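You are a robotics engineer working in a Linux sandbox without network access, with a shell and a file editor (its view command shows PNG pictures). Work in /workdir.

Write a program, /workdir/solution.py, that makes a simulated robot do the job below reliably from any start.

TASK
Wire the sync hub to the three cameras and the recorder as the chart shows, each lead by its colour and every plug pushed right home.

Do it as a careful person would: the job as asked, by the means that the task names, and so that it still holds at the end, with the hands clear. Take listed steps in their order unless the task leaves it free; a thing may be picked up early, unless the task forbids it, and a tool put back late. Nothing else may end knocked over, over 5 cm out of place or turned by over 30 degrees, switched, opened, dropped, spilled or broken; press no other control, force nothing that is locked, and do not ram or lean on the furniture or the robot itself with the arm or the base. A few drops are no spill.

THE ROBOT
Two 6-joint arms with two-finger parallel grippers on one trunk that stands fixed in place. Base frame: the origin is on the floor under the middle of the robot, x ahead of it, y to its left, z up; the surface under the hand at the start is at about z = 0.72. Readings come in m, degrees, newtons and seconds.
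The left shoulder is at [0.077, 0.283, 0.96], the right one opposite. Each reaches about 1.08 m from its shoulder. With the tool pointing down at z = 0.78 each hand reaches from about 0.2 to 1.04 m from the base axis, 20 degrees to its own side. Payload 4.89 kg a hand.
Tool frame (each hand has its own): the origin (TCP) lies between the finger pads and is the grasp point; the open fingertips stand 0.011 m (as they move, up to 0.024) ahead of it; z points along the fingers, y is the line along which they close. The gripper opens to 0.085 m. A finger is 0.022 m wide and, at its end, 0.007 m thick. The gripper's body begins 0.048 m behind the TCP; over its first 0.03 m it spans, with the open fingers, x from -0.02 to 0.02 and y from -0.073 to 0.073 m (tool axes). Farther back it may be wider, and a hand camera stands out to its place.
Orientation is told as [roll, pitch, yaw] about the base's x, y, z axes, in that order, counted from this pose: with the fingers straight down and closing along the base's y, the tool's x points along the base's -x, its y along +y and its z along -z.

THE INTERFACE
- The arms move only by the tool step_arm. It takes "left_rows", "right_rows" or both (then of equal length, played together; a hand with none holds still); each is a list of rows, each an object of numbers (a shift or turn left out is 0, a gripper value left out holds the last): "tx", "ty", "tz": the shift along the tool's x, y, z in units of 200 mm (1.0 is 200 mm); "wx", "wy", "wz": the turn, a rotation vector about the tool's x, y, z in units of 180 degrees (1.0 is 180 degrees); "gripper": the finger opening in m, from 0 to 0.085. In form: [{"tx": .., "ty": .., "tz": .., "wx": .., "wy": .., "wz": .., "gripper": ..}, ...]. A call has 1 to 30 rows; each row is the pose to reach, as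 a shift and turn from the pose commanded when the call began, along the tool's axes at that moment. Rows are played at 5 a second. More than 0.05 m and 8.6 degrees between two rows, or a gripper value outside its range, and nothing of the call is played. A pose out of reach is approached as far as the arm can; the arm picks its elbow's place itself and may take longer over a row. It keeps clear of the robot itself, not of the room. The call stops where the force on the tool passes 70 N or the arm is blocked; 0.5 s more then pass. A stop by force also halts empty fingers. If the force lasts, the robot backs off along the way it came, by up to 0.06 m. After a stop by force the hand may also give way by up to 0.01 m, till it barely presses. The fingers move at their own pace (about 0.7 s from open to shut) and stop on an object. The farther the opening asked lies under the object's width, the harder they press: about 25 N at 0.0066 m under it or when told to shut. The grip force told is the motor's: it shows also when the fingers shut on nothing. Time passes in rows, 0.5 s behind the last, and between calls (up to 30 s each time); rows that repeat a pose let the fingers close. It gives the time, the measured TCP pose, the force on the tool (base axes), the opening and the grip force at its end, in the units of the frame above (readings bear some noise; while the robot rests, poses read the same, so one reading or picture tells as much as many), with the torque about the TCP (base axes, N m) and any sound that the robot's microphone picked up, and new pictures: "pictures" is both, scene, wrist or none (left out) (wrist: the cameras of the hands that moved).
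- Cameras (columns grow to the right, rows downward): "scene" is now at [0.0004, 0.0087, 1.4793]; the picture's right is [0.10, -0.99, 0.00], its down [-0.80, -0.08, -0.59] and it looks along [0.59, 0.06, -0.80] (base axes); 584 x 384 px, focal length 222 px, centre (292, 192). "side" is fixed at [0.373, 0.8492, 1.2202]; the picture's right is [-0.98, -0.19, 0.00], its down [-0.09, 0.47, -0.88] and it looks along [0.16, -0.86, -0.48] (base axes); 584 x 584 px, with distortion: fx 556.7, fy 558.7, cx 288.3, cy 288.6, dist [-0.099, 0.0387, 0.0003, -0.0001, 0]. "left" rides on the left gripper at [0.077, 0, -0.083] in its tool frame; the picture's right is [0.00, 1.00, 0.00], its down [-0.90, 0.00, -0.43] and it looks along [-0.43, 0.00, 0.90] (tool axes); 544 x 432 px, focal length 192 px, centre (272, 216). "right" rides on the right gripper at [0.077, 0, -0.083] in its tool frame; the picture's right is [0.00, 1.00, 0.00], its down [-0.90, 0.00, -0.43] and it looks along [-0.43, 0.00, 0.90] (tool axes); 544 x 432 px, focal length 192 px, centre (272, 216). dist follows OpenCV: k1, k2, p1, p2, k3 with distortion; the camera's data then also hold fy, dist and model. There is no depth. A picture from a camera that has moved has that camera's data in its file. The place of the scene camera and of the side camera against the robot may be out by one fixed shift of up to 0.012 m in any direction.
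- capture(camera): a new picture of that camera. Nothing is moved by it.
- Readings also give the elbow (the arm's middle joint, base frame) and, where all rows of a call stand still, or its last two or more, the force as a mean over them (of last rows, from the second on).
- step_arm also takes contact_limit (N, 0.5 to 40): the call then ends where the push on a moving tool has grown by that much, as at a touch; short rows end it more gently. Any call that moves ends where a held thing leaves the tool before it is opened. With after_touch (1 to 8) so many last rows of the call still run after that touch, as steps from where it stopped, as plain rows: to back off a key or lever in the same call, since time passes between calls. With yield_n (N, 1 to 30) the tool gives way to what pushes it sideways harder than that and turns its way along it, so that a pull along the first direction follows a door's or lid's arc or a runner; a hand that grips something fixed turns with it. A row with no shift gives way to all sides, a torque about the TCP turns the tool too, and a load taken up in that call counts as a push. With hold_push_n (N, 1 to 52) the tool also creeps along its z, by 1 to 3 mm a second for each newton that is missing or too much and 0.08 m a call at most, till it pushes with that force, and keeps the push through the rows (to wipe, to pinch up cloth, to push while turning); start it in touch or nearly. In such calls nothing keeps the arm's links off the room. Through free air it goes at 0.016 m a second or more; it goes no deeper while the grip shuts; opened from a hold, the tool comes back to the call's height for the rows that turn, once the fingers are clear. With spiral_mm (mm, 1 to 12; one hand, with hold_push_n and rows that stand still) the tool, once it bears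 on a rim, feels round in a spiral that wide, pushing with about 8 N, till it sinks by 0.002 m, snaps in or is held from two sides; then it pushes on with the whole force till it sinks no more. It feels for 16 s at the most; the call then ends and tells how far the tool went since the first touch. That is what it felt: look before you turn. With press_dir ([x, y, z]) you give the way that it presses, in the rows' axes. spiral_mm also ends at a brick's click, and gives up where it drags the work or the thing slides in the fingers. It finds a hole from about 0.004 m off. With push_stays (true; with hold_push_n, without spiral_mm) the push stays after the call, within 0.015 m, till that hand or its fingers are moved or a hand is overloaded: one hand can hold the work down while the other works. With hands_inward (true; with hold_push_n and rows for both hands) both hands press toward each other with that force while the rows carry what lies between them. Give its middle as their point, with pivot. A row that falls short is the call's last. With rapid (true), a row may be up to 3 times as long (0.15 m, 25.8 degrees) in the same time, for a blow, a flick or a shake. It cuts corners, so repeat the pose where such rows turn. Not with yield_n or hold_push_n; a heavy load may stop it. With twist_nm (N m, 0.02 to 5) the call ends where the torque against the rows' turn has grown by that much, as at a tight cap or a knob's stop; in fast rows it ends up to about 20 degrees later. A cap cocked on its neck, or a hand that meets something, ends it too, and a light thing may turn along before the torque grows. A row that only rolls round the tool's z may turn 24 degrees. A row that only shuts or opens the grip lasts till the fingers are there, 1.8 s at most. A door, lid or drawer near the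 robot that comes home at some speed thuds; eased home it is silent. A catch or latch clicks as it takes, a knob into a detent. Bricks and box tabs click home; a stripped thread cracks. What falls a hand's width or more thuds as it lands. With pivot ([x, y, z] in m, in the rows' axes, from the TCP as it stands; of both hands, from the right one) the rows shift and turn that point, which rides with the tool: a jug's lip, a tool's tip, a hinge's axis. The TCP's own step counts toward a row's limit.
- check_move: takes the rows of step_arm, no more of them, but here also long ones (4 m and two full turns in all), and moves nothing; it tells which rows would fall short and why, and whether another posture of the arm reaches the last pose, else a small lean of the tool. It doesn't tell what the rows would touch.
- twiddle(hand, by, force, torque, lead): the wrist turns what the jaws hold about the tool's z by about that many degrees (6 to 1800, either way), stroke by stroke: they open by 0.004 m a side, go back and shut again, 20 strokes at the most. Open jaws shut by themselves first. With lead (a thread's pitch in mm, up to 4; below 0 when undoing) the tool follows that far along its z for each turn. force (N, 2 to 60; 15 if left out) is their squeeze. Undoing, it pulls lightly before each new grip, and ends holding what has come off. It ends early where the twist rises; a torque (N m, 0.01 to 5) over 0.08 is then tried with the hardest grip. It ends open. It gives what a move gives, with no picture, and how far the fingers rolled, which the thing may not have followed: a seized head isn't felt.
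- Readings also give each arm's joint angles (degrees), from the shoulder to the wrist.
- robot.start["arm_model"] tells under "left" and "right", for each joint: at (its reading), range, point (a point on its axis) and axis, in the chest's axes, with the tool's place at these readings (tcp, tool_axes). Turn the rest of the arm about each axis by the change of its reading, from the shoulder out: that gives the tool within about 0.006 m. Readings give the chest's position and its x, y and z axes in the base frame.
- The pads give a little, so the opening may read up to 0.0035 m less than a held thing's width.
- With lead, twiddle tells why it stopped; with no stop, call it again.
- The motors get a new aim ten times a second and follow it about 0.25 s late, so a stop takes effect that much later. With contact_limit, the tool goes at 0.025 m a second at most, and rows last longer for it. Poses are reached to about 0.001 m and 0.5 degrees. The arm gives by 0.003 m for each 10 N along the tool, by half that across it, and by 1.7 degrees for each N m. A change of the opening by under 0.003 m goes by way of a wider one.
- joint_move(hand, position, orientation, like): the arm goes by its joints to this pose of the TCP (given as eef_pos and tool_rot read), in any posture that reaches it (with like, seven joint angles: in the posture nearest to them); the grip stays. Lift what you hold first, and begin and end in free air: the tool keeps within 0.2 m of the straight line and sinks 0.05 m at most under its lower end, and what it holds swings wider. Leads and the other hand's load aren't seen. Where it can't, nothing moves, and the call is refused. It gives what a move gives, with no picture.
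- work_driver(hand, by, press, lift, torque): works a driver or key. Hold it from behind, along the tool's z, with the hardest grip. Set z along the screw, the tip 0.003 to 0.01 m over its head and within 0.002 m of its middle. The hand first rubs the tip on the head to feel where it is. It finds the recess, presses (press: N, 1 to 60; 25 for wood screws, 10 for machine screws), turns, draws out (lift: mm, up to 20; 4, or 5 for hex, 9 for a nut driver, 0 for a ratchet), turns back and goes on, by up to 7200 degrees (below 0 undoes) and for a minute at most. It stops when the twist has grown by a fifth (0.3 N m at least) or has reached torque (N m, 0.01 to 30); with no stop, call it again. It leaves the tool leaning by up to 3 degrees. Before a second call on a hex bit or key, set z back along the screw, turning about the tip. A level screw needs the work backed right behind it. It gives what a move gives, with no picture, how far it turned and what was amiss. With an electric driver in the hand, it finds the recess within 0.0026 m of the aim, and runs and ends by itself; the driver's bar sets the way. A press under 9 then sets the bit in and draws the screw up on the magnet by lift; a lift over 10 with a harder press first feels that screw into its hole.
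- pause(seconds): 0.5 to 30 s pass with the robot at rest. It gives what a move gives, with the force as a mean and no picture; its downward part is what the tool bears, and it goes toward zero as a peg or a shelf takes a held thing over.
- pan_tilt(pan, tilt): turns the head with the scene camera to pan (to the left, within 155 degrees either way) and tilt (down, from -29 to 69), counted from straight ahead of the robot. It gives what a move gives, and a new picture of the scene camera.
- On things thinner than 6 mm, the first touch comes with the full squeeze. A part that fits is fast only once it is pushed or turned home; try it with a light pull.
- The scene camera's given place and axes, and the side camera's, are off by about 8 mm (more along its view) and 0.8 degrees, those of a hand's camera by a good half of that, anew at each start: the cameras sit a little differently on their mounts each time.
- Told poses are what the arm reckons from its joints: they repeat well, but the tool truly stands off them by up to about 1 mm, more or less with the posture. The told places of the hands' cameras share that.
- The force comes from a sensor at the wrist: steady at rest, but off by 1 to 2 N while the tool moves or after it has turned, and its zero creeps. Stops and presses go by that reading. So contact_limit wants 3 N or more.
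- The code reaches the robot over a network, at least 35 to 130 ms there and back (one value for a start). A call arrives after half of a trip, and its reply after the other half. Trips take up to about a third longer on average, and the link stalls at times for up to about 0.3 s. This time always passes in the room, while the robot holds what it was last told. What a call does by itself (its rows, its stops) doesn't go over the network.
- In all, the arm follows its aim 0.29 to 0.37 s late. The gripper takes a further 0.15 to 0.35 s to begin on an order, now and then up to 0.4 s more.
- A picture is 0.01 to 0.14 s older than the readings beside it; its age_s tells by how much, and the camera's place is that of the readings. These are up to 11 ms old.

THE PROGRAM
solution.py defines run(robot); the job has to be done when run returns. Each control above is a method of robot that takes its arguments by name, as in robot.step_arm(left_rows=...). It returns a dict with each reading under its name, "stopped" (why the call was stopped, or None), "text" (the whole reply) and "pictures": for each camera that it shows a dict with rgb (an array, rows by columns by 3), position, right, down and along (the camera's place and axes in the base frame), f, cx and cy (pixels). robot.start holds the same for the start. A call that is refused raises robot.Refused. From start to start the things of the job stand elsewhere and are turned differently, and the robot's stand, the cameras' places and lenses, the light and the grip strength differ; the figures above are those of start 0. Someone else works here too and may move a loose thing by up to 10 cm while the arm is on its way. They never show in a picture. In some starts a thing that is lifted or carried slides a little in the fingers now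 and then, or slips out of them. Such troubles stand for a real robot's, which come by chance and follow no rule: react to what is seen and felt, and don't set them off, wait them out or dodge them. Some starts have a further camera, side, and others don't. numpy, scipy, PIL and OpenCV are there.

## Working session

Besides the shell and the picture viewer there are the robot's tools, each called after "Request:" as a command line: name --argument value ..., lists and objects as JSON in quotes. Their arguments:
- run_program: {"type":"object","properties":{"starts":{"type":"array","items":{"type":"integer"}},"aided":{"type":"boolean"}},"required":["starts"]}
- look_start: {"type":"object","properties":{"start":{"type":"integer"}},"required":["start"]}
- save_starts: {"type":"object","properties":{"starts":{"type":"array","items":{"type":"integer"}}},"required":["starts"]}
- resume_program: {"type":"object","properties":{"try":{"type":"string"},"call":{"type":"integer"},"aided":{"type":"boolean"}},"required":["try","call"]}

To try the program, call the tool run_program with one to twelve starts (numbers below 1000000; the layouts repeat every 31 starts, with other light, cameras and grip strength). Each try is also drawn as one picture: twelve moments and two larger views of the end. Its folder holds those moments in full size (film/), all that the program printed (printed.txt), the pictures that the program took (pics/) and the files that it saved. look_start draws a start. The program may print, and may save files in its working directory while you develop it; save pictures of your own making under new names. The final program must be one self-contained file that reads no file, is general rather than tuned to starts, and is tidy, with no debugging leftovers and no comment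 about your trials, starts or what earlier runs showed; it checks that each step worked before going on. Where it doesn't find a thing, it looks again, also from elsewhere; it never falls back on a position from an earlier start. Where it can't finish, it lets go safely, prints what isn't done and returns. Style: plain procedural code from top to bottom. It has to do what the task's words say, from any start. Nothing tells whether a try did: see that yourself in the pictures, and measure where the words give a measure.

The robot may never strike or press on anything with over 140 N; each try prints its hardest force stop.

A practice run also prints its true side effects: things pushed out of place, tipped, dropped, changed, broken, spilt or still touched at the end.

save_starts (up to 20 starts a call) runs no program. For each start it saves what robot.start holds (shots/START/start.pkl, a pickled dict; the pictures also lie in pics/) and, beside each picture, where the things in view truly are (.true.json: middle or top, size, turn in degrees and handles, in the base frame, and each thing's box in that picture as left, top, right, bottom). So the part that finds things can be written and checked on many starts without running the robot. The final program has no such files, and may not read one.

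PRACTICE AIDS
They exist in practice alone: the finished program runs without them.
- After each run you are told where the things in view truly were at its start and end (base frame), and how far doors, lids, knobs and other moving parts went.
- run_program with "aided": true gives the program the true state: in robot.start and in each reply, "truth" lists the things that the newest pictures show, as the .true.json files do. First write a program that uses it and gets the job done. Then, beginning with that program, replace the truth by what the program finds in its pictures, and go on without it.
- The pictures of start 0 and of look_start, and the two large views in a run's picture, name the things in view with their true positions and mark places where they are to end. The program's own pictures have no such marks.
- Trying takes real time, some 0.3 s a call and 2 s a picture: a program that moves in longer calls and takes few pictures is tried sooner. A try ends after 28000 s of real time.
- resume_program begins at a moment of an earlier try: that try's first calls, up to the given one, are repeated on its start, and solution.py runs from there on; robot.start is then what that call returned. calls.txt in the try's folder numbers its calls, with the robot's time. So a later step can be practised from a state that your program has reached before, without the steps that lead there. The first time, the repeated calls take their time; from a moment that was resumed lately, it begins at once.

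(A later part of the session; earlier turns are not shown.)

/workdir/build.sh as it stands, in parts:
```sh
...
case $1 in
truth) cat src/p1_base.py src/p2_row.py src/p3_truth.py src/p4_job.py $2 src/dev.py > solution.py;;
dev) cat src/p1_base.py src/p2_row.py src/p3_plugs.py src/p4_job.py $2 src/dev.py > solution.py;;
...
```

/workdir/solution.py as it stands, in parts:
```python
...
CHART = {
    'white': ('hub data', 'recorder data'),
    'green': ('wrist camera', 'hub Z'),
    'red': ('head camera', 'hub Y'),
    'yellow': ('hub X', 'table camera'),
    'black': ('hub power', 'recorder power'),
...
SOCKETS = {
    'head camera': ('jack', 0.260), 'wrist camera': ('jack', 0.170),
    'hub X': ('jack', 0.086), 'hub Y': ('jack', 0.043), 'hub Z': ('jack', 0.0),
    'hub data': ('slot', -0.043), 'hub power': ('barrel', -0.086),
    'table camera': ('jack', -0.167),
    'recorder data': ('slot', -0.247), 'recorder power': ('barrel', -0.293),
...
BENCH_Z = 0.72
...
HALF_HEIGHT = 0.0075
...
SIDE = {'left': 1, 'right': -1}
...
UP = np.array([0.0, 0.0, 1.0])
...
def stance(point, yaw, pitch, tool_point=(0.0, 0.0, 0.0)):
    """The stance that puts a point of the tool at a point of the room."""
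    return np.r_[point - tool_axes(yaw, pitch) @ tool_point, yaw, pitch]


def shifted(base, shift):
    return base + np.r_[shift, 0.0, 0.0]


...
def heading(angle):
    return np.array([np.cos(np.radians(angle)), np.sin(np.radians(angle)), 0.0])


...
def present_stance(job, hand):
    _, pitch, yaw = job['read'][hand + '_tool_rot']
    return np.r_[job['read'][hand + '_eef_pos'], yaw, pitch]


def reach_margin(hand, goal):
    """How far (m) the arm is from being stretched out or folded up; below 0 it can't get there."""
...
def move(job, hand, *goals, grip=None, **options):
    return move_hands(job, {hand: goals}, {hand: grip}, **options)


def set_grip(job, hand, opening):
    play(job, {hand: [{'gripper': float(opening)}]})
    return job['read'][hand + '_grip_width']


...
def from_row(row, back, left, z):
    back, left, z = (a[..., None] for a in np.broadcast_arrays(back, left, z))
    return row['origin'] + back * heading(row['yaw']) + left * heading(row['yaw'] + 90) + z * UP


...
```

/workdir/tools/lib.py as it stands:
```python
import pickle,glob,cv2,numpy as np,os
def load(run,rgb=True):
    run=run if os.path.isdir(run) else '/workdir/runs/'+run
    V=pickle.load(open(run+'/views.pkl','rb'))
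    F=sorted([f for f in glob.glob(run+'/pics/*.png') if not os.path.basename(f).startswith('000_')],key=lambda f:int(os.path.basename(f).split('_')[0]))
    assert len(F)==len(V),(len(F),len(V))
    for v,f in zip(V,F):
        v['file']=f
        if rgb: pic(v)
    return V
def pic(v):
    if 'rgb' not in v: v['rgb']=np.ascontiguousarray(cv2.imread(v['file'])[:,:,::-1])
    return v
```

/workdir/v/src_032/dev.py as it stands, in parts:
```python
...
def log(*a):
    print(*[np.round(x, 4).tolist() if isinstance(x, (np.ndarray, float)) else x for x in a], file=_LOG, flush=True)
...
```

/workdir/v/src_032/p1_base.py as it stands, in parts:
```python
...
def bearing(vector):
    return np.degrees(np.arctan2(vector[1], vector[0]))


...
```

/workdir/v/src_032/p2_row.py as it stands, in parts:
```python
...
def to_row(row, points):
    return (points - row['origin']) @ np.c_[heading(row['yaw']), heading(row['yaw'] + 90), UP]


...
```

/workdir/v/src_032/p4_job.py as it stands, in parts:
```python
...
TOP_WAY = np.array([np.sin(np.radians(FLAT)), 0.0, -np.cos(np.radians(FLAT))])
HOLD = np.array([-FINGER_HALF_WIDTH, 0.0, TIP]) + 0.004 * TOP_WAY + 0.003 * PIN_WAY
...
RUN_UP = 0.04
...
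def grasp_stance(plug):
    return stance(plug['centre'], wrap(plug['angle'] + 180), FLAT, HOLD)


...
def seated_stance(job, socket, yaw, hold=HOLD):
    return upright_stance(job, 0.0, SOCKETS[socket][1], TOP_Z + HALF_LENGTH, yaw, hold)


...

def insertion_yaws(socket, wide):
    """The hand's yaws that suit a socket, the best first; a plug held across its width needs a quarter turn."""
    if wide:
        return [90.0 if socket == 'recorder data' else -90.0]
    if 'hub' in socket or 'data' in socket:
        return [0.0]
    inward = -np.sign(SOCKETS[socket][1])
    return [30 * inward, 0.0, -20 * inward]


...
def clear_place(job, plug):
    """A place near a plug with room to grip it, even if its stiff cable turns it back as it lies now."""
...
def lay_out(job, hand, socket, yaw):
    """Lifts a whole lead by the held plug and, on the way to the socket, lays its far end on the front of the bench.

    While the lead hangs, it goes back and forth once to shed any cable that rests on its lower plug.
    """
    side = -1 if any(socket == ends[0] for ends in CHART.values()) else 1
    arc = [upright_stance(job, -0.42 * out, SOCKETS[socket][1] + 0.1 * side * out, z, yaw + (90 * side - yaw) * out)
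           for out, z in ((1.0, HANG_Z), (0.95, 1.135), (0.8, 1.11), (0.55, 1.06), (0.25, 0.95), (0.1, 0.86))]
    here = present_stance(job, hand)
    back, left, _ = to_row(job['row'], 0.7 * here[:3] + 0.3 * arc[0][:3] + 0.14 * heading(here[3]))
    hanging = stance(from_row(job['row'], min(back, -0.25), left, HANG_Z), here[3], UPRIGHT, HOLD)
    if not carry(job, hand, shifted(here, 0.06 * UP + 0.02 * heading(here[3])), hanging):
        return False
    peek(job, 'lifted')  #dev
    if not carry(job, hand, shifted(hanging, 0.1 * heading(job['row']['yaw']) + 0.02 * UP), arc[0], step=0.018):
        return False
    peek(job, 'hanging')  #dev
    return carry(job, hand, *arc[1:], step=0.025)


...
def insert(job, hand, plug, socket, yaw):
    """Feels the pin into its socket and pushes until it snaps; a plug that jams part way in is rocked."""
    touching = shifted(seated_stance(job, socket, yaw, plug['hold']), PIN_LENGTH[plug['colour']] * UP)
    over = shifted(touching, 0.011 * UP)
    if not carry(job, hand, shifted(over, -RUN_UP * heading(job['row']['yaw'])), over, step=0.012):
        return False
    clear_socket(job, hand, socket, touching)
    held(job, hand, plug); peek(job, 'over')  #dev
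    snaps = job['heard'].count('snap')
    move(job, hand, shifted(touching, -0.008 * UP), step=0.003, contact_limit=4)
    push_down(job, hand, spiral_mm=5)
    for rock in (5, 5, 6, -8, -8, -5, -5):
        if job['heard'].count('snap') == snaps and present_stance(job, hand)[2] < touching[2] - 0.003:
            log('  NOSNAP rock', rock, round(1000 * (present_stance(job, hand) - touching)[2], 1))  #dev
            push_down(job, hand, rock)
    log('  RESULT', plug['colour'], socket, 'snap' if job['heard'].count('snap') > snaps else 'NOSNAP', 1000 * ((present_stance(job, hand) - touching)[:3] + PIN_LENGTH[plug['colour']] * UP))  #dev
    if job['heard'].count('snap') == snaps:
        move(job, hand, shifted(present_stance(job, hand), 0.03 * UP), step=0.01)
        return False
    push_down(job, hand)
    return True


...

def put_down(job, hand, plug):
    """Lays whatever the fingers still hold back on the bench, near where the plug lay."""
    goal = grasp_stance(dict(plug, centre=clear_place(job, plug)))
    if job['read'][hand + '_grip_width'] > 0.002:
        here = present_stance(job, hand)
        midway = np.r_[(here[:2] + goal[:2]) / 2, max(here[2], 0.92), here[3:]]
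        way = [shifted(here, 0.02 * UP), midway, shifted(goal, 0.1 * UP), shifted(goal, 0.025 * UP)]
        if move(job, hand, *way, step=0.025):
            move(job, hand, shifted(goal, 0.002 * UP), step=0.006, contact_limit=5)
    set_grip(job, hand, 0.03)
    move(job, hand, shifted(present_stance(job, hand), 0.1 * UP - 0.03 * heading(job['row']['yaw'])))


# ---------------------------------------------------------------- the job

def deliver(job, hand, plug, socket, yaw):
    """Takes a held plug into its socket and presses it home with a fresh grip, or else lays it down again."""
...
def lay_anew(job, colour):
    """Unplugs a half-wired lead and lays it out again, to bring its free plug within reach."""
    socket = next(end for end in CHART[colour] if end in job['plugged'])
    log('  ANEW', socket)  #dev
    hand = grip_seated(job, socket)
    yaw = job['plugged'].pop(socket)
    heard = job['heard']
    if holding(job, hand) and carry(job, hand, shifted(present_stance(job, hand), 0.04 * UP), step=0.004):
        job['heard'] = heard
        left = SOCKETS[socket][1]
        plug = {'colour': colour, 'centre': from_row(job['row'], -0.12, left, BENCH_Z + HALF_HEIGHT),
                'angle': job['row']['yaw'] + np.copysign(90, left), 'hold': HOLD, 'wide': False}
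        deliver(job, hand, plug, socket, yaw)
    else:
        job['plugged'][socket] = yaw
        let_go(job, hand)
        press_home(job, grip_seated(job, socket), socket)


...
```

Request:
resume_program --try "032_start153" --call 227 --aided true

```text
start 153: the program ran to its end; ended at 456 s after 5 calls; force stops 0; side effects: sync black b is still touched; picture: runs/033_start153/film.png
truly, at the start (base frame, m): red sync lead middle [0.463, -0.004, 0.723]; red plug middle [0.504, 0.241, 0.727], turned -9.0 degrees; red plug middle [0.423, -0.25, 0.727], turned 171.0 degrees; white sync lead middle [0.602, -0.017, 0.723]; white plug middle [0.563, 0.227, 0.727], turned 10.0 degrees; white plug middle [0.661, -0.255, 0.728], turned -159.0 degrees; yellow sync lead middle [0.675, -0.138, 0.724]; yellow plug middle [0.717, 0.104, 0.727], turned 0.0 degrees; yellow plug middle [0.608, -0.376, 0.727], turned 169.0 degrees; black sync lead middle [0.685, 0.116, 0.723]; black plug middle [0.713, 0.359, 0.727], turned -7.0 degrees; black plug middle [0.652, -0.128, 0.727], turned 177.0 degrees; green sync lead middle [0.675, 0.023, 0.724]; green plug middle [0.667, 0.271, 0.727], turned 0.0 degrees; green plug middle [0.677, -0.221, 0.727], turned 168.0 degrees; yellow pattern block middle [0.511, 0.397, 0.732], turned -86.0 degrees
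truly, at the end (base frame, m): red sync lead middle [0.836, 0.131, 0.823]; red plug middle [0.767, 0.26, 0.775], turned 59.0 degrees; red plug middle [0.767, 0.043, 0.775], turned -180.0 degrees; white sync lead middle [0.816, -0.122, 0.781]; white plug middle [0.767, -0.247, 0.777], turned 180.0 degrees; white plug middle [0.767, -0.043, 0.777], turned 0.0 degrees; yellow sync lead middle [0.832, -0.031, 0.821]; yellow plug middle [0.767, 0.086, 0.775], turned -1.0 degrees; yellow plug middle [0.767, -0.167, 0.775], turned 120.0 degrees; black sync lead middle [0.634, -0.196, 0.753]; black plug middle [0.409, -0.117, 0.727], turned -4.0 degrees; black plug middle [0.765, -0.29, 0.784], turned 120.0 degrees; green sync lead middle [0.826, 0.065, 0.795]; green plug middle [0.767, 0.17, 0.775], turned 59.0 degrees; green plug middle [0.767, 0.0, 0.775], turned -180.0 degrees; white pattern block middle [0.511, 0.525, 0.732], turned -90.0 degrees
```

```bash
cd /workdir && cat runs/033_start153/log.txt | cut -c1-330 | grep -v -E "left_|chest|elbow|joint"; python3 - <<'EOF'
from PIL import Image
import glob
F=[f for f in sorted(glob.glob('runs/033_start153/pics/*_right.png'))][-3:]
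out=Image.new('RGB',(1500,700))
for i,f in enumerate(F):
    out.paste(Image.open(f).rotate(180).crop((220,100,320,240)).resize((500,700),Image.BICUBIC).point(lambda v:min(255,v*2)),(500*i,0))
out.save('v/a.png')
EOF
```

```text
[0.7499, -0.303, 0.8146, 29.8, -35.0] 19.9 [2.2, 1.0, 1.9] ideal [0.7506, -0.3025, 0.7936, 30.0, -35.0]
  #1 view 0 right held<tell
  in hand: pin 3.0 y 0.3 top 1.4 120.0 14
[([0.419, -0.12, 0.727], 90), ([0.765, -0.294, 0.795], 14)]
  #2 t438  r [749.9, -303.2, 805.7] [0.1, -35.0, 29.8] F[0.3, -0.2, 1.0] w14.7  STOP row 6 (right hand): the force on the tool changed by as much as was asked; the 
  #3 view 1 right held<tell
  in hand: pin 3.1 y 0.4 top 1.3 120.0 14
[([0.418, -0.119, 0.727], 90), ([0.765, -0.294, 0.786], 14)]
  #4 t455 push_down r [750.9, -297.9, 802.9] [0.3, -35.0, 29.9] F[-4.6, 1.8, 9.3] w14.7  
time: 455.4
right_eef_pos: [0.7509, -0.2979, 0.8029]
right_tool_rot: [0.3, -35.0, 29.9]
right_contact_force: [-4.6, 1.8, 9.3]
right_mean force: [-0.11, -0.15, 7.98]
right_ft_torque: [0.2, 0.13, 0.05]
right_grip_width: 0.0147
right_grip_force: 19.6
the right tool went since the first touch: [0.001, 0.0054, -0.0023]
head pan, tilt: [-3.7, 51.3]
  #5 view 2 right held<tell
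  in hand: pin 2.3 y -0.3 top 2.8 120.0 25
[([0.409, -0.117, 0.727], 90), ([0.765, -0.29, 0.784], 25)]
cpu 0.8214
```

View /workdir/v/a.png

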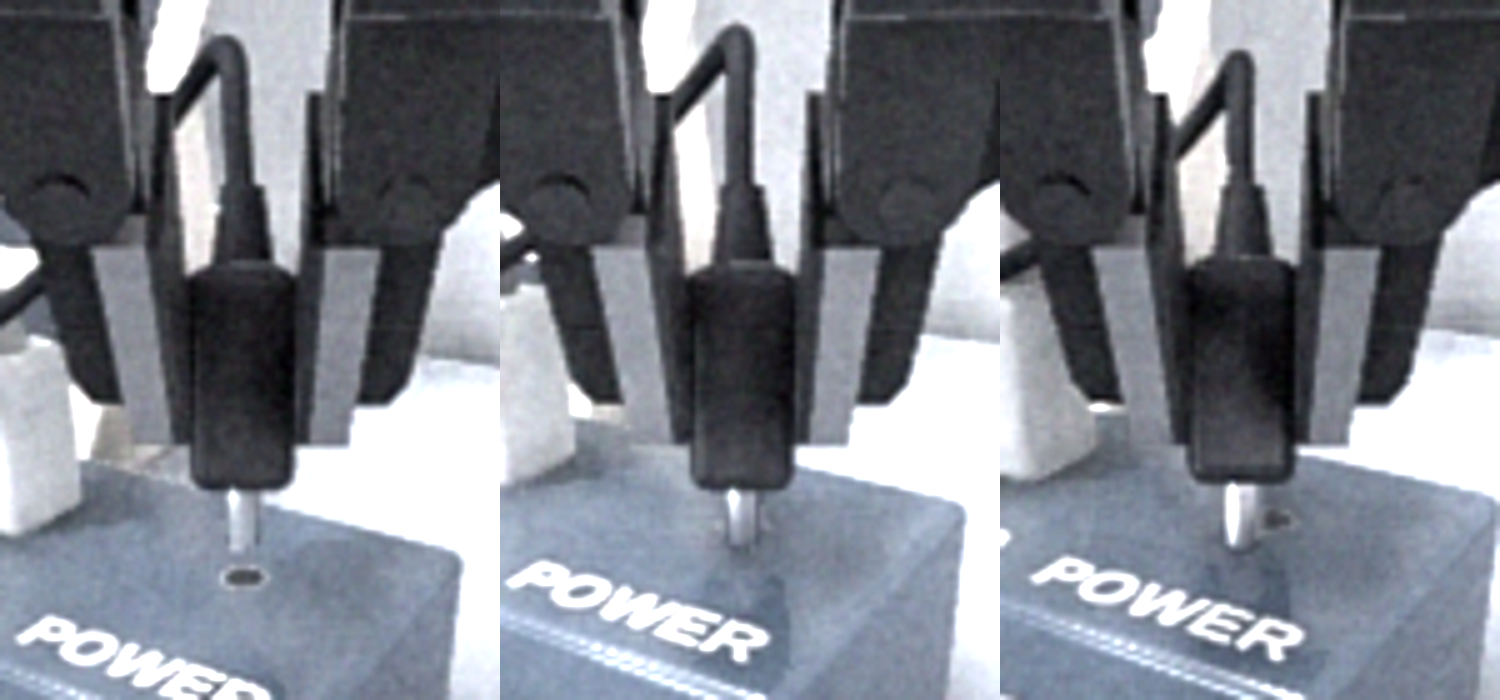

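```bash
cd /workdir
python3 - <<'EOF'
import re
s=open('src/p4_job.py').read()
a=s.index("def put_down("); b=s.index("# ---------------------------------------------------------------- the job")
s=s[:a]+'''def put_down(job, hand, colour, socket):
    """Lays a held plug in front of its socket, from high up and pin first, so that its cable can't fold under it."""
    yaw, left = job['row']['yaw'], SOCKETS[socket][1] - 0.04 * partner_side(socket)
    plug = {'colour': colour, 'centre': from_row(job['row'], -0.3, left, BENCH_Z + HALF_HEIGHT), 'angle': yaw + 180}
    goal = grasp_stance(dict(plug, centre=clear_place(job, plug)))
    way = [shifted(present_stance(job, hand), 0.03 * UP - RUN_UP * heading(yaw)),
           stance(from_row(job['row'], -0.14, left, 0.97), yaw, 30, HOLD),
           shifted(goal, 0.04 * UP + 0.04 * heading(yaw)), shifted(goal, 0.02 * UP)]
    if job['read'][hand + '_grip_width'] > 0.002 and move(job, hand, *way, step=0.025):
        move(job, hand, shifted(goal, 0.002 * UP), step=0.006, contact_limit=5)
    set_grip(job, hand, 0.03)
    move(job, hand, shifted(present_stance(job, hand), 0.1 * UP))


'''+s[b:]
s=s.replace("""        put_down(job, hand, plug)
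""","""        put_down(job, hand, plug['colour'], socket)
""")
s=s.replace("""    side = -1 if any(socket == ends[0] for ends in CHART.values()) else 1
""","""    side = partner_side(socket)
""")
s=s.replace('''def insertion_yaws(''','''def partner_side(socket):
    """1 if the other socket of the same lead is to the left, else -1."""
    return -1 if any(socket == ends[0] for ends in CHART.values()) else 1


def insertion_yaws(''')
a=s.index("        left = SOCKETS[socket][1]\n        plug = {'colour': colour, 'centre': from_row(job['row'], -0.12"); b=s.index("    else:\n        job['plugged'][socket] = yaw\n")
s=s[:a]+"        deliver(job, hand, {'colour': colour, 'hold': HOLD, 'wide': False}, socket, yaw)\n"+s[b:]
open('src/p4_job.py','w').write(s)
EOF
./build.sh final; cat > tools/t_put.py <<'EOF'
import sys; sys.path.insert(0,'/workdir')
from solution import *
import pickle,glob
rows=set()
for f in glob.glob('/workdir/runs/01[4-9]*/views.pkl'):
    r=pickle.load(open(f,'rb'))[-1]['row']; rows.add((round((r['origin'][0]-.717)/.05)*.05+.717, round(r['origin'][1]/.05)*.05))
for x,y in sorted(rows):
    job={'row':{'origin':np.array([x,y,0]),'yaw':0.},'others':np.zeros((0,3)),'plugged':{}}
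    out=[]
    for c,ends in CHART.items():
        for s in ends:
            job['plugged']={e:0 for e in ends if e!=s and 'hub' in s}
            left=SOCKETS[s][1]-0.04*partner_side(s)
            plug={'colour':c,'centre':from_row(job['row'],-0.3,left,.7275),'angle':180}
            g=grasp_stance(dict(plug,centre=clear_place(job,plug)))
            hi=stance(from_row(job['row'],-0.14,left,0.97),0,30,HOLD)
            for h in SIDE:
                if max(reach_margin(h,seated_stance(job,s,yw)) for yw in insertion_yaws(s,c=='white'))>0.02:
                    m=min(reach_margin(h,q) for q in (g,hi,shifted(g,.1*UP)))
                    if m<0.01: out.append('%s/%s %.2f'%(s,h[0],m))
    print('%.3f %.2f'%(x,y),out)
EOF
python3 tools/t_put.py
```

```text
901 solution.py
0.717 0.05 ['wrist camera/r -0.08', 'head camera/r -0.14', 'hub X/r -0.02', 'table camera/l -0.01', 'recorder power/l -0.09']
0.717 0.10 ['wrist camera/r -0.11', 'hub X/r -0.06', 'recorder power/l -0.06']
0.767 0.00 ['wrist camera/r -0.08', 'head camera/r -0.14', 'hub X/r -0.03', 'table camera/l -0.08', 'recorder power/l -0.16']
0.767 0.05 ['wrist camera/r -0.11', 'head camera/r -0.17', 'hub Y/r 0.01', 'hub X/r -0.06', 'table camera/l -0.05', 'recorder power/l -0.13']
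0.767 0.10 ['wrist camera/r -0.15', 'hub Z/r 0.01', 'hub Y/r -0.02', 'hub X/r -0.09', 'table camera/l -0.02', 'hub power/r 0.01', 'recorder power/l -0.10']
0.817 -0.15 ['hub data/l -0.08', 'wrist camera/r -0.03', 'hub Z/l -0.11', 'head camera/r -0.08', 'hub Y/l -0.08', 'hub X/l -0.02', 'hub X/r 0.00']
0.867 -0.30 ['wrist camera/l -0.09', 'wrist camera/r -0.01', 'head camera/l -0.05', 'head camera/r -0.05']
0.867 -0.20 ['wrist camera/l -0.04', 'wrist camera/r -0.05', 'head camera/l -0.01', 'head camera/r -0.09', 'hub Y/l -0.15', 'hub X/l -0.08', 'hub X/r -0.02']
```

```bash
cd /workdir && python3 - <<'EOF'
s=open('tools/t_put.py').read()
a=s.index("            plug={"); b=s.index("                    m=min")
s=s[:a]+"""            for h in SIDE:
                centre=from_row(job['row'],-0.3,left,.7275)
                yaw=np.clip(bearing(centre-[0.06,0.42*SIDE[h],0]),-LIM,LIM)
                plug={'colour':c,'centre':centre,'angle':yaw+180}
                centre=clear_place(job,plug)
                g=grasp_stance(dict(plug,centre=centre))
                hi=stance(centre+0.16*heading(yaw)+0.24*UP,yaw,PITCH,HOLD)
                if max(reach_margin(h,seated_stance(job,s,yw)) for yw in insertion_yaws(s,c=='white'))>0.02:
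"""+s[b:]
s=s.replace("rows=set()","rows=set(); LIM=float(sys.argv[1]); PITCH=float(sys.argv[2])").replace("'%s/%s %.2f'%(s,h[0],m)","'%s/%s %.2f %.2f'%(s,h[0],reach_margin(h,g),reach_margin(h,hi))")
open('tools/t_put.py','w').write(s)
EOF
python3 tools/t_put.py 50 55; grep -h "^->" runs/01[4-9]*/log.txt | awk '{print $2,$3,$4}' | sort | uniq -c
```

```text
0.717 0.05 ['hub data/l 0.15 -0.05', 'hub data/r 0.11 -0.09', 'wrist camera/r -0.09 -0.27', 'hub Z/l 0.14 -0.06', 'hub Z/r 0.13 -0.07', 'head camera/r -0.17 -0.35', 'hub Y/l 0.18 -0.02', 'hub Y/r 0.06 -0.13', 'hub X/r 0.00 -0.19', 'table camera/l 0.00 -0.19', 'hub power/l 0.12 -0.08', 'hub power/r 0.14 -0.06', 'recorder power/l -0.11 -0.29']
0.717 0.10 ['hub data/l 0.19 -0.01', 'wrist camera/r -0.13 -0.32', 'hub Z/l 0.18 -0.02', 'hub Z/r 0.08 -0.11', 'hub Y/r 0.02 -0.17', 'hub X/r -0.04 -0.23', 'table camera/l 0.05 -0.15', 'hub power/l 0.15 -0.04', 'hub power/r 0.10 -0.10', 'recorder power/l -0.06 -0.25']
0.767 0.00 ['hub data/l 0.08 -0.12', 'hub data/r 0.11 -0.08', 'wrist camera/r -0.07 -0.26', 'hub Z/l 0.07 -0.12', 'hub Z/r 0.13 -0.07', 'head camera/r -0.15 -0.33', 'hub Y/l 0.11 -0.09', 'hub Y/r 0.07 -0.12', 'hub X/l 0.14 -0.06', 'hub X/r 0.02 -0.18', 'table camera/l -0.07 -0.26', 'hub power/l 0.04 -0.15', 'hub power/r 0.14 -0.06', 'recorder power/l -0.18 -0.36']
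0.767 0.05 ['hub data/l 0.12 -0.08', 'wrist camera/r -0.11 -0.30', 'hub Z/l 0.11 -0.09', 'hub Z/r 0.09 -0.10', 'head camera/r -0.19 -0.38', 'hub Y/l 0.14 -0.06', 'hub Y/r 0.03 -0.16', 'hub X/l 0.17 -0.03', 'hub X/r -0.02 -0.22', 'table camera/l -0.02 -0.22', 'table camera/r 0.21 0.01', 'hub power/l 0.08 -0.11', 'hub power/r 0.11 -0.09', 'recorder power/l -0.13 -0.32']
0.767 0.10 ['hub data/l 0.15 -0.05', 'wrist camera/r -0.16 -0.34', 'hub Z/l 0.15 -0.05', 'hub Z/r 0.05 -0.14', 'hub Y/l 0.17 -0.03', 'hub Y/r -0.01 -0.20', 'hub X/l 0.20 -0.00', 'hub X/r -0.07 -0.26', 'table camera/l 0.02 -0.18', 'table camera/r 0.18 -0.02', 'hub power/l 0.12 -0.08', 'hub power/r 0.07 -0.13', 'recorder power/l -0.09 -0.28']
0.817 -0.15 ['hub data/l -0.07 -0.26', 'hub data/r 0.17 -0.03', 'wrist camera/l 0.11 -0.09', 'wrist camera/r 0.02 -0.17', 'hub Z/l -0.08 -0.27', 'hub Z/r 0.19 -0.02', 'head camera/l 0.16 -0.04', 'head camera/r -0.05 -0.24', 'hub Y/l -0.04 -0.23', 'hub Y/r 0.13 -0.06', 'hub X/l -0.00 -0.19', 'hub X/r 0.09 -0.11', 'hub power/r 0.19 -0.01']
0.867 -0.30 ['hub data/r 0.17 -0.03', 'recorder data/r 0.17 -0.03', 'wrist camera/l -0.03 -0.23', 'wrist camera/r 0.09 -0.11', 'hub Z/r 0.19 -0.01', 'head camera/l 0.03 -0.16', 'head camera/r 0.03 -0.16', 'hub Y/r 0.15 -0.05', 'hub X/r 0.12 -0.07', 'table camera/r 0.19 -0.01', 'hub power/r 0.18 -0.02', 'recorder power/r 0.15 -0.05']
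0.867 -0.20 ['hub data/r 0.14 -0.05', 'recorder data/r 0.19 -0.01', 'wrist camera/l 0.04 -0.16', 'wrist camera/r 0.02 -0.17', 'hub Z/r 0.16 -0.04', 'head camera/l 0.09 -0.10', 'head camera/r -0.04 -0.23', 'hub Y/l -0.11 -0.30', 'hub Y/r 0.12 -0.08', 'hub X/l -0.07 -0.26', 'hub X/r 0.08 -0.12', 'table camera/r 0.19 -0.01', 'hub power/r 0.16 -0.04', 'recorder power/r 0.18 -0.02']
     60 head camera left
      8 head camera right
     35 hub X left
     40 hub X right
     53 hub Y left
     16 hub Y right
     53 hub Z left
     18 hub Z right
     52 hub data left
     24 hub data right
      1 hub power left
     69 hub power right
     69 recorder data right
      1 recorder power left
     76 recorder power right
      1 table camera left
     68 table camera right
     77 wrist camera left
     23 wrist camera right
```

```bash
cd /workdir && cp v/src_032/p4_job.py src/p4_job.py && python3 - <<'EOF'
s=open('src/p4_job.py').read()
a=s.index("def put_down("); b=s.index("# ---------------------------------------------------------------- the job")
s=s[:a]+'''def put_down(job, hand, plug):
    """Lays a held plug down near where it lay, coming in pin first so that its cable doesn't fold under it."""
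    goal, here = grasp_stance(dict(plug, centre=clear_place(job, plug))), present_stance(job, hand)
    back, left, _ = to_row(job['row'], goal[:3] + 0.2 * heading(goal[3]))
    behind = stance(from_row(job['row'], np.clip(back, -0.4, -0.14), left, 0.92), goal[3], 0, HOLD)
    way = [shifted(here, 0.02 * UP), np.r_[(here[:2] + behind[:2]) / 2, max(here[2], behind[2]), here[3:]], behind,
           shifted(goal, 0.07 * UP + 0.07 * heading(goal[3])), shifted(goal, 0.02 * UP)]
    if job['read'][hand + '_grip_width'] > 0.002 and move(job, hand, *way, step=0.025):
        move(job, hand, shifted(goal, 0.002 * UP), step=0.006, contact_limit=5)
    set_grip(job, hand, 0.03)
    move(job, hand, shifted(present_stance(job, hand), 0.1 * UP - 0.03 * heading(job['row']['yaw'])))


'''+s[b:]
open('src/p4_job.py','w').write(s)
EOF
cat > src/x.py <<'EOF'

_insert = insert
_seen = set()
def insert(job, hand, plug, socket, yaw):
    if socket not in _seen:
        _seen.add(socket)
        log('  FORCED')
        plug = dict(plug, hold=plug['hold'] - 0.011 * TOP_WAY)
    return _insert(job, hand, plug, socket, yaw)
EOF
./build.sh dev src/x.py
```

```text
984 solution.py
```

Request:
run_program --starts '[153,149,157,140]' --aided true

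```text
start 153: the program ran to its end; ended at 1641 s after 892 calls; force stops 0; side effects: none; picture: runs/034_start153/film.png
truly, at the start (base frame, m): red sync lead middle [0.463, -0.004, 0.723]; red plug middle [0.504, 0.241, 0.727], turned -9.0 degrees; red plug middle [0.423, -0.25, 0.727], turned 171.0 degrees; white sync lead middle [0.602, -0.017, 0.723]; white plug middle [0.563, 0.227, 0.727], turned 10.0 degrees; white plug middle [0.661, -0.255, 0.728], turned -159.0 degrees; yellow sync lead middle [0.675, -0.138, 0.724]; yellow plug middle [0.717, 0.104, 0.727], turned 0.0 degrees; yellow plug middle [0.608, -0.376, 0.727], turned 169.0 degrees; black sync lead middle [0.685, 0.116, 0.723]; black plug middle [0.713, 0.359, 0.727], turned -7.0 degrees; black plug middle [0.652, -0.128, 0.727], turned 177.0 degrees; green sync lead middle [0.675, 0.023, 0.724]; green plug middle [0.667, 0.271, 0.727], turned 0.0 degrees; green plug middle [0.677, -0.221, 0.727], turned 168.0 degrees; yellow pattern block middle [0.511, 0.397, 0.732], turned -86.0 degrees
truly, at the end (base frame, m): red sync lead middle [0.765, 0.129, 0.788]; red plug middle [0.767, 0.043, 0.775], turned -180.0 degrees; red plug middle [0.767, 0.26, 0.775], turned -31.0 degrees; white sync lead middle [0.715, -0.117, 0.78]; white plug middle [0.767, -0.246, 0.778], turned 180.0 degrees; white plug middle [0.767, -0.043, 0.778], turned 178.0 degrees; yellow sync lead middle [0.619, -0.106, 0.749]; yellow plug middle [0.767, -0.167, 0.775], turned 121.0 degrees; yellow plug middle [0.429, -0.115, 0.731], turned -174.0 degrees; black sync lead middle [0.793, -0.162, 0.8]; black plug middle [0.767, -0.086, 0.777], turned 179.0 degrees; black plug middle [0.767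, -0.293, 0.777], turned -149.0 degrees; green sync lead middle [0.777, 0.095, 0.792]; green plug middle [0.767, 0.17, 0.775], turned 150.0 degrees; green plug middle [0.767, 0.0, 0.775], turned 0.0 degrees; white pattern block middle [0.511, 0.525, 0.732], turned -90.0 degrees
Not plugged in: hub X

start 149: the program ran to its end; ended at 1871 s after 986 calls; force stops 0; side effects: none; picture: runs/034_start149/film.png
truly, at the start (base frame, m): red sync lead middle [0.473, 0.028, 0.723]; red plug middle [0.501, 0.275, 0.727], turned -6.0 degrees; red plug middle [0.446, -0.22, 0.727], turned 174.0 degrees; white sync lead middle [0.567, -0.026, 0.723]; white plug middle [0.544, 0.219, 0.727], turned 6.0 degrees; white plug middle [0.592, -0.271, 0.727], turned -174.0 degrees; yellow sync lead middle [0.65, 0.122, 0.724]; yellow plug middle [0.703, 0.363, 0.727], turned -11.0 degrees; yellow plug middle [0.593, -0.119, 0.727], turned 170.0 degrees; black sync lead middle [0.626, 0.053, 0.723]; black plug middle [0.625, 0.299, 0.727], turned 1.0 degrees; black plug middle [0.631, -0.194, 0.727], turned 178.0 degrees; green sync lead middle [0.676, 0.022, 0.724]; green plug middle [0.645, 0.267, 0.727], turned 11.0 degrees; green plug middle [0.659, -0.225, 0.727], turned 172.0 degrees; yellow pattern block middle [0.511, 0.447, 0.732], turned -86.0 degrees
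truly, at the end (base frame, m): red sync lead middle [0.822, 0.191, 0.789]; red plug middle [0.767, 0.31, 0.775], turned 60.0 degrees; red plug middle [0.767, 0.093, 0.775], turned 180.0 degrees; white sync lead middle [0.713, -0.058, 0.775]; white plug middle [0.712, 0.025, 0.739], turned -134.0 degrees; white plug middle [0.767, -0.197, 0.777], turned 0.0 degrees; yellow sync lead middle [0.74, 0.027, 0.78]; yellow plug middle [0.767, -0.117, 0.775], turned -150.0 degrees; yellow plug middle [0.767, 0.136, 0.775], turned 90.0 degrees; black sync lead middle [0.822, -0.139, 0.783]; black plug middle [0.767, -0.243, 0.777], turned 30.0 degrees; black plug middle [0.767, -0.036, 0.777], turned 90.0 degrees; green sync lead middle [0.762, 0.07, 0.788]; green plug middle [0.767, 0.05, 0.775], turned 1.0 degrees; green plug middle [0.767, 0.22, 0.775], turned 59.0 degrees; white pattern block middle [0.511, 0.575, 0.732], turned -90.0 degrees
Not plugged in: hub data

start 157: the program ran to its end; ended at 1447 s after 771 calls; force stops 0; side effects: none; picture: runs/034_start157/film.png
truly, at the start (base frame, m): red sync lead middle [0.674, -0.33, 0.724]; red plug middle [0.606, -0.092, 0.727], turned 12.0 degrees; red plug middle [0.736, -0.569, 0.727], turned -166.0 degrees; white sync lead middle [0.653, -0.138, 0.724]; white plug middle [0.678, 0.106, 0.727], turned -1.0 degrees; white plug middle [0.578, -0.369, 0.727], turned 150.0 degrees; yellow sync lead middle [0.687, -0.263, 0.724]; yellow plug middle [0.635, -0.027, 0.728], turned 26.0 degrees; yellow plug middle [0.663, -0.506, 0.727], turned 168.0 degrees; black sync lead middle [0.737, -0.158, 0.723]; black plug middle [0.726, 0.088, 0.727], turned 6.0 degrees; black plug middle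 [0.748, -0.405, 0.727], turned -177.0 degrees; green sync lead middle [0.784, -0.227, 0.723]; green plug middle [0.767, 0.022, 0.727], turned 4.0 degrees; green plug middle [0.8, -0.475, 0.727], turned -176.0 degrees; yellow pattern block middle [0.611, 0.197, 0.732], turned -86.0 degrees
truly, at the end (base frame, m): red sync lead middle [0.903, -0.081, 0.804]; red plug middle [0.867, -0.157, 0.775], turned 178.0 degrees; red plug middle [0.867, 0.06, 0.775], turned 58.0 degrees; white sync lead middle [0.86, -0.332, 0.777]; white plug middle [0.867, -0.447, 0.778], turned 180.0 degrees; white plug middle [0.867, -0.243, 0.778], turned 0.0 degrees; yellow sync lead middle [0.824, -0.241, 0.77]; yellow plug middle [0.867, -0.367, 0.775], turned 123.0 degrees; yellow plug middle [0.867, -0.114, 0.775], turned -1.0 degrees; black sync lead middle [0.885, -0.393, 0.798]; black plug middle [0.867, -0.493, 0.777], turned 31.0 degrees; black plug middle [0.866, -0.286, 0.777], turned 0.0 degrees; green sync lead middle [0.896, -0.105, 0.794]; green plug middle [0.867, -0.03, 0.775], turned 152.0 degrees; green plug middle [0.867, -0.2, 0.775], turned -1.0 degrees; white pattern block middle [0.611, 0.325, 0.732], turned -90.0 degrees
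All five leads are plugged in.

start 140: the program ran to its end; ended at 1833 s after 947 calls; force stops 0; side effects: none; picture: runs/034_start140/film.png
truly, at the start (base frame, m): red sync lead middle [0.592, -0.429, 0.723]; red plug middle [0.547, -0.184, 0.727], turned 10.0 degrees; red plug middle [0.637, -0.674, 0.727], turned -170.0 degrees; white sync lead middle [0.669, -0.291, 0.723]; white plug middle [0.704, -0.046, 0.727], turned -8.0 degrees; white plug middle [0.635, -0.535, 0.727], turned 172.0 degrees; yellow sync lead middle [0.741, -0.429, 0.723]; yellow plug middle [0.724, -0.181, 0.727], turned 4.0 degrees; yellow plug middle [0.759, -0.678, 0.727], turned -176.0 degrees; black sync lead middle [0.778, -0.251, 0.723]; black plug middle [0.79, -0.008, 0.727], turned 4.0 degrees; black plug middle [0.758, -0.494, 0.727], turned 176.0 degrees; green sync lead middle [0.801, -0.34, 0.724]; green plug middle [0.75, -0.104, 0.728], turned 25.0 degrees; green plug middle [0.782, -0.585, 0.727], turned 174.0 degrees; yellow pattern block middle [0.611, 0.097, 0.732], turned -86.0 degrees
truly, at the end (base frame, m): red sync lead middle [0.879, -0.167, 0.792]; red plug middle [0.867, -0.04, 0.775], turned 57.0 degrees; red plug middle [0.867, -0.257, 0.775], turned 179.0 degrees; white sync lead middle [0.871, -0.429, 0.79]; white plug middle [0.867, -0.343, 0.778], turned 0.0 degrees; white plug middle [0.867, -0.547, 0.778], turned 179.0 degrees; yellow sync lead middle [0.902, -0.316, 0.799]; yellow plug middle [0.867, -0.467, 0.778], turned 135.0 degrees; yellow plug middle [0.867, -0.214, 0.775], turned 179.0 degrees; black sync lead middle [0.823, -0.509, 0.771]; black plug middle [0.867, -0.593, 0.777], turned 31.0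 degrees; black plug middle [0.867, -0.386, 0.777], turned 1.0 degrees; green sync lead middle [0.847, -0.219, 0.776]; green plug middle [0.867, -0.3, 0.775], turned 1.0 degrees; green plug middle [0.867, -0.13, 0.775], turned 58.0 degrees; white pattern block middle [0.611, 0.225, 0.732], turned -90.0 degrees
All five leads are plugged in.
```

```bash
cd /workdir; cat tools/brief.py; python3 tools/brief.py '034_start153' | sed -e 's/|close \[\[[^]]*\], [-0-9]*\] //' -e 's/\.0\b//g' -e 's/NOSNAP rock/r/g' -e 's/ camera//' | cut -c1-230
```

```text
import sys,re,glob
for a in sys.argv[1:]:
  for run in sorted(glob.glob('/workdir/runs/'+a)):
    print('==',run.split('/')[-1]);line=''
    for l in open(run+'/log.txt'):
        l=l.rstrip()
        if l.startswith('  #'):
            n=l.split()[0]
            if 'HEARD' in l and 'snap' not in l: line+=' [%s %s %s]'%(n,l.split()[2],l.split('HEARD')[1].split('STOP')[0].strip())
            elif 'STOP' in l and 'insert' not in l and 'push' not in l: line+=' [%s stop %s]'%(n,l.split()[2].split('<')[0])
            m=re.search(r'view (\d+)',l)
            if m: last=m.group(1)
        elif l.startswith('  '):
            l=re.sub(r'(\.\d)\d+',r'\1',l) if 'RESULT' in l else l
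            line+=' |'+re.sub(r'RESULT \w+ \w+ \w+ +','',l.strip()).replace('in hand: pin','h').replace(' y ',' ').replace(' top ',' ')
        elif l.startswith('->'): line+=' '+l.split('[')[0]+'v'+last+n
        elif not l.startswith('row'):
            if line: print(line)
            line=l.replace('0.','.').replace(', ',',')
    print(line)
== 034_start153
white [([-.11,-.25],-67),([-.2,.22],100)] -> recorder data right 90 Lv11#18 |h 1.5 0.2 0.6 9 90 |FORCED |h 2.2 -0.1 11.3 179 2 |r 5 -7.6 |r 5 -8.3 |snap [1.2, 6.7, 0.4]
white [([-.34,-.12],-162)] -> hub data left -90 Lv22#52 |h -1.3 -0.3 1.4 -74 83 |FORCED |h -1 0.6 12.4 -180 7 |r 5 -12.5 |r 5 -13.6 |r 6 -13.8 |r -8 -14 |r -8 -14.3 |r -5 -15.1 |r -5 -16 |NOSNAP [0.5, 4.9, -8.1] [#79 stop put_down
white [([-.36,-.12],-157)] -> hub data left -90 Lv31#85 |h -1.1 -0 1.5 -69 84 |h -0.5 0.4 0.9 -179 5 |snap [0.1, 0.5, -1.5]
green [([-.09,-.22],-100),([-.1,.27],88)] -> wrist left -30 Lv40#113 |h 0 0.2 0.4 0 90 |FORCED |h 0.5 -0.4 11 59 3 |NOSNAP [5.3, 0.3, 12.7]
green [([-.13,.28],101),([-.32,],174)] -> wrist left -30 Lv51#142 |h -0.6 -0.2 7.5 5 61 |h -0.4 -0.1 7.4 60 23 |r 5 -8.4 |r 5 -8.1 |r 6 -8.7 |r -8 -10.2 |r -8 -12.9 |r -5 -16.7 |r -5 -20.3 |NOSNAP [-5.1, 4.2, -7.2]
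green [([-.35,.09],159),([-.19,.27],39)] -> wrist left -30 Lv62#178 |h -0.3 -0.2 0.5 -40 90 |h 2.9 -0.3 -0.3 149 1 |snap [-0.9, 0.6, 1.7]
green [([-.34,.1],-154)] -> hub Z left 0 Lv73#209 |h -0.7 0.1 0.3 123 90 |FORCED |h -0.1 0.2 11.2 0 1 |NOSNAP [6.1, 0.4, 13]
green [([-.38,.11],178)] -> hub Z left 0 Lv82#235 |h -1.5 0 3.4 0 73 |h -1.5 -0.4 3.2 0 16 |r 5 -10.1 |r 5 -10.6 |snap [5.2, -0.6, -0.3]
red [([-.34,-.25],-101),([-.26,.24],84)] -> head left -30 Lv91#265 |h -0.3 -0 0.6 -7 90 |FORCED |h 0.2 0 11.8 60 3 |NOSNAP [-0.5, 6.1, 12.4]
red [([-.31,.14],137),([-.31,.22],28)] -> head left -30 Lv102#294 |NOGRIP [-17, -0, 12] 0.0248
red [([-.31,.14],137),([-.31,.22],29)] -> head left -30 Rv107#306 |h -0.5 0.4 0.4 -137 90 |h -0.4 -0.2 0 -30 1 |snap [-0.1, 0.1, -1]
red [([-.34,.09],146)] -> hub Y left 0 Lv118#337 |h -0.1 -0.4 0.5 -139 90 |FORCED |h -0.4 -0.2 10.6 180 3 |NOSNAP [4.6, 0.5, 12.2]
red [([-.36,.12],134)] -> hub Y left 0 Lv127#363 |h -0.3 0.6 0.2 113 89 |h 1.1 -0.1 -0.5 180 6 |snap [-0.5, -0.3, -0.3]
yellow [([-.05,.11],41),([-.18,-.3],-67)] -> table right 30 Rv136#391 |h 0.4 0.2 0.6 -157 90 |FORCED |h 0.9 -0 11.7 120 4 |NOSNAP [4.2, 2.3, 12.7]
yellow [([-.22,-.31],-48),([-.34,-.01],172)] -> table right 30 Rv147#420 |NOGRIP [-0, 0, -0] 0.0212
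yellow [([-.22,-.31],-48),([-.33,-.01],171)] -> table right 30 Lv152#433 |h -0.2 0.4 0.6 80 90 |h 0.1 -0.4 0.6 120 3 |snap [0.1, -0.3, -0.8]
yellow [([-.29,-.04],81)] -> hub X right 0 Lv163#464 |NOGRIP [-1, 0, 0] 0.0212
yellow [([-.29,-.04],80)] -> hub X left 0 Lv168#477 |pinch 0.03 [-0.35, -0.04]
yellow [([-.32,-.04],80)] -> hub X left 0 Lv172#489 |NOGRIP [0, -0, -0] 0.0204
yellow [([-.32,-.04],80)] -> hub X left 0 Lv177#502 |pinch 0.03 [-0.38, -0.04]
yellow [([-.33,-.04],71)] |ANEW table [#519 carry<lay_anew pop] |SWEEP table camera 1.3071 |SWEEP table camera 1.32 |h -0.1 0.2 -0.5 120 1 |snap [-0.9, -0.8, -0.5]
yellow [([-.3,-.06],71)] -> hub X left 0 Lv190#553 |NOGRIP [0, 0, -0] 0.0204
yellow [([-.3,-.06],70)] -> hub X left 0 Lv195#566 |pinch 0.03 [-0.36, -0.06]
black [([-.06,.36],89),([-.12,-.13],-84)] -> recorder power right 30 Rv199#578 |NOTSEEN
black [([-.06,.36],89),([-.11,-.13],-87)] -> recorder power left 30 Lv203#584 |pinch 0.03 [-0.14, 0.32]
black [([-.12,.33],127),([-.12,-.13],-85)] -> recorder power left -20 Lv207#596 |pinch 0.0304 [-0.21, 0.31]
black [([-.2,.32],126),([-.12,-.13],-85)] -> recorder power right 30 Lv211#608 |h 1.7 0.2 0.5 37 90 |FORCED |h 2.4 0.6 12.2 120 3 |NOSNAP [1.6, 4.8, 11]
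black [([-.32,-.13],-121),([-.24,.32],153)] -> recorder power right 30 Rv222#638 |h 0.6 0.1 0.3 157 90 |h 0.3 -0 0.3 -151 0 |snap [-0.3, -0.6, -1.2]
black [([-.3,-.18],92)] -> hub power right 0 Lv233#670 |h 1.5 0.1 1.4 95 88 |FORCED |h 1.3 -0.2 12.6 180 1 |NOSNAP [1.9, 5.3, 10.2]
black [([-.34,-.18],92)] -> hub power right 0 Lv242#696 |h 1.4 0.2 0.4 115 89 |h 0.8 -0.3 1 -180 1 |snap [-1, 1, -0.1]
yellow [([-.33,-.06],78)] -> hub X left 0 Lv251#724 |NOGRIP [-0, 0, -0] 0.0199
yellow [([-.33,-.06],78)] -> hub X left 0 Lv256#737 |pinch 0.03 [-0.39, -0.06]
yellow [([-.34,-.07],79)] -> hub X left 0 Lv260#749 |NOGRIP [1, 0, 0] 0.0199
yellow [([-.34,-.07],79)] -> hub X left 0 Lv265#762 |pinch 0.03 [-0.4, -0.07]
yellow [([-.35,-.07],77)] |ANEW table [#779 carry<lay_anew pop] |h 0.1 0.3 0.5 120 1 |snap [-0.1, -0.6, -1.5]
yellow [([-.34,-.14],-87)] -> hub X left 0 Lv277#802 |NOGRIP [-0, -0, 0] 0.0212
yellow [([-.34,-.14],-88)] -> hub X left 0 Lv282#815 |pinch 0.0304 [-0.41, -0.14]
yellow [([-.37,-.15],-96)] -> hub X left 0 Lv286#827 |NOGRIP [-0, -0, -0] 0.0212
yellow [([-.37,-.15],-96)] -> hub X left 0 Lv291#840 |pinch 0.03 [-0.41, -0.15]
yellow [([-.37,-.15],-98)] |ANEW table [#857 carry<lay_anew pop] |SWEEP table camera 1.1762 |SWEEP table camera 1.245 |h -0.6 0.5 0.5 121 0 |snap [-0.6, -0.6, -0.3]
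cpu 32.0543
```

```bash
cd /workdir && python3 tools/show.py 034_start153 4 0.75 49 53 100 104 142 146 149 165 220 224 235 284 && echo ok
```

```text
ok
```

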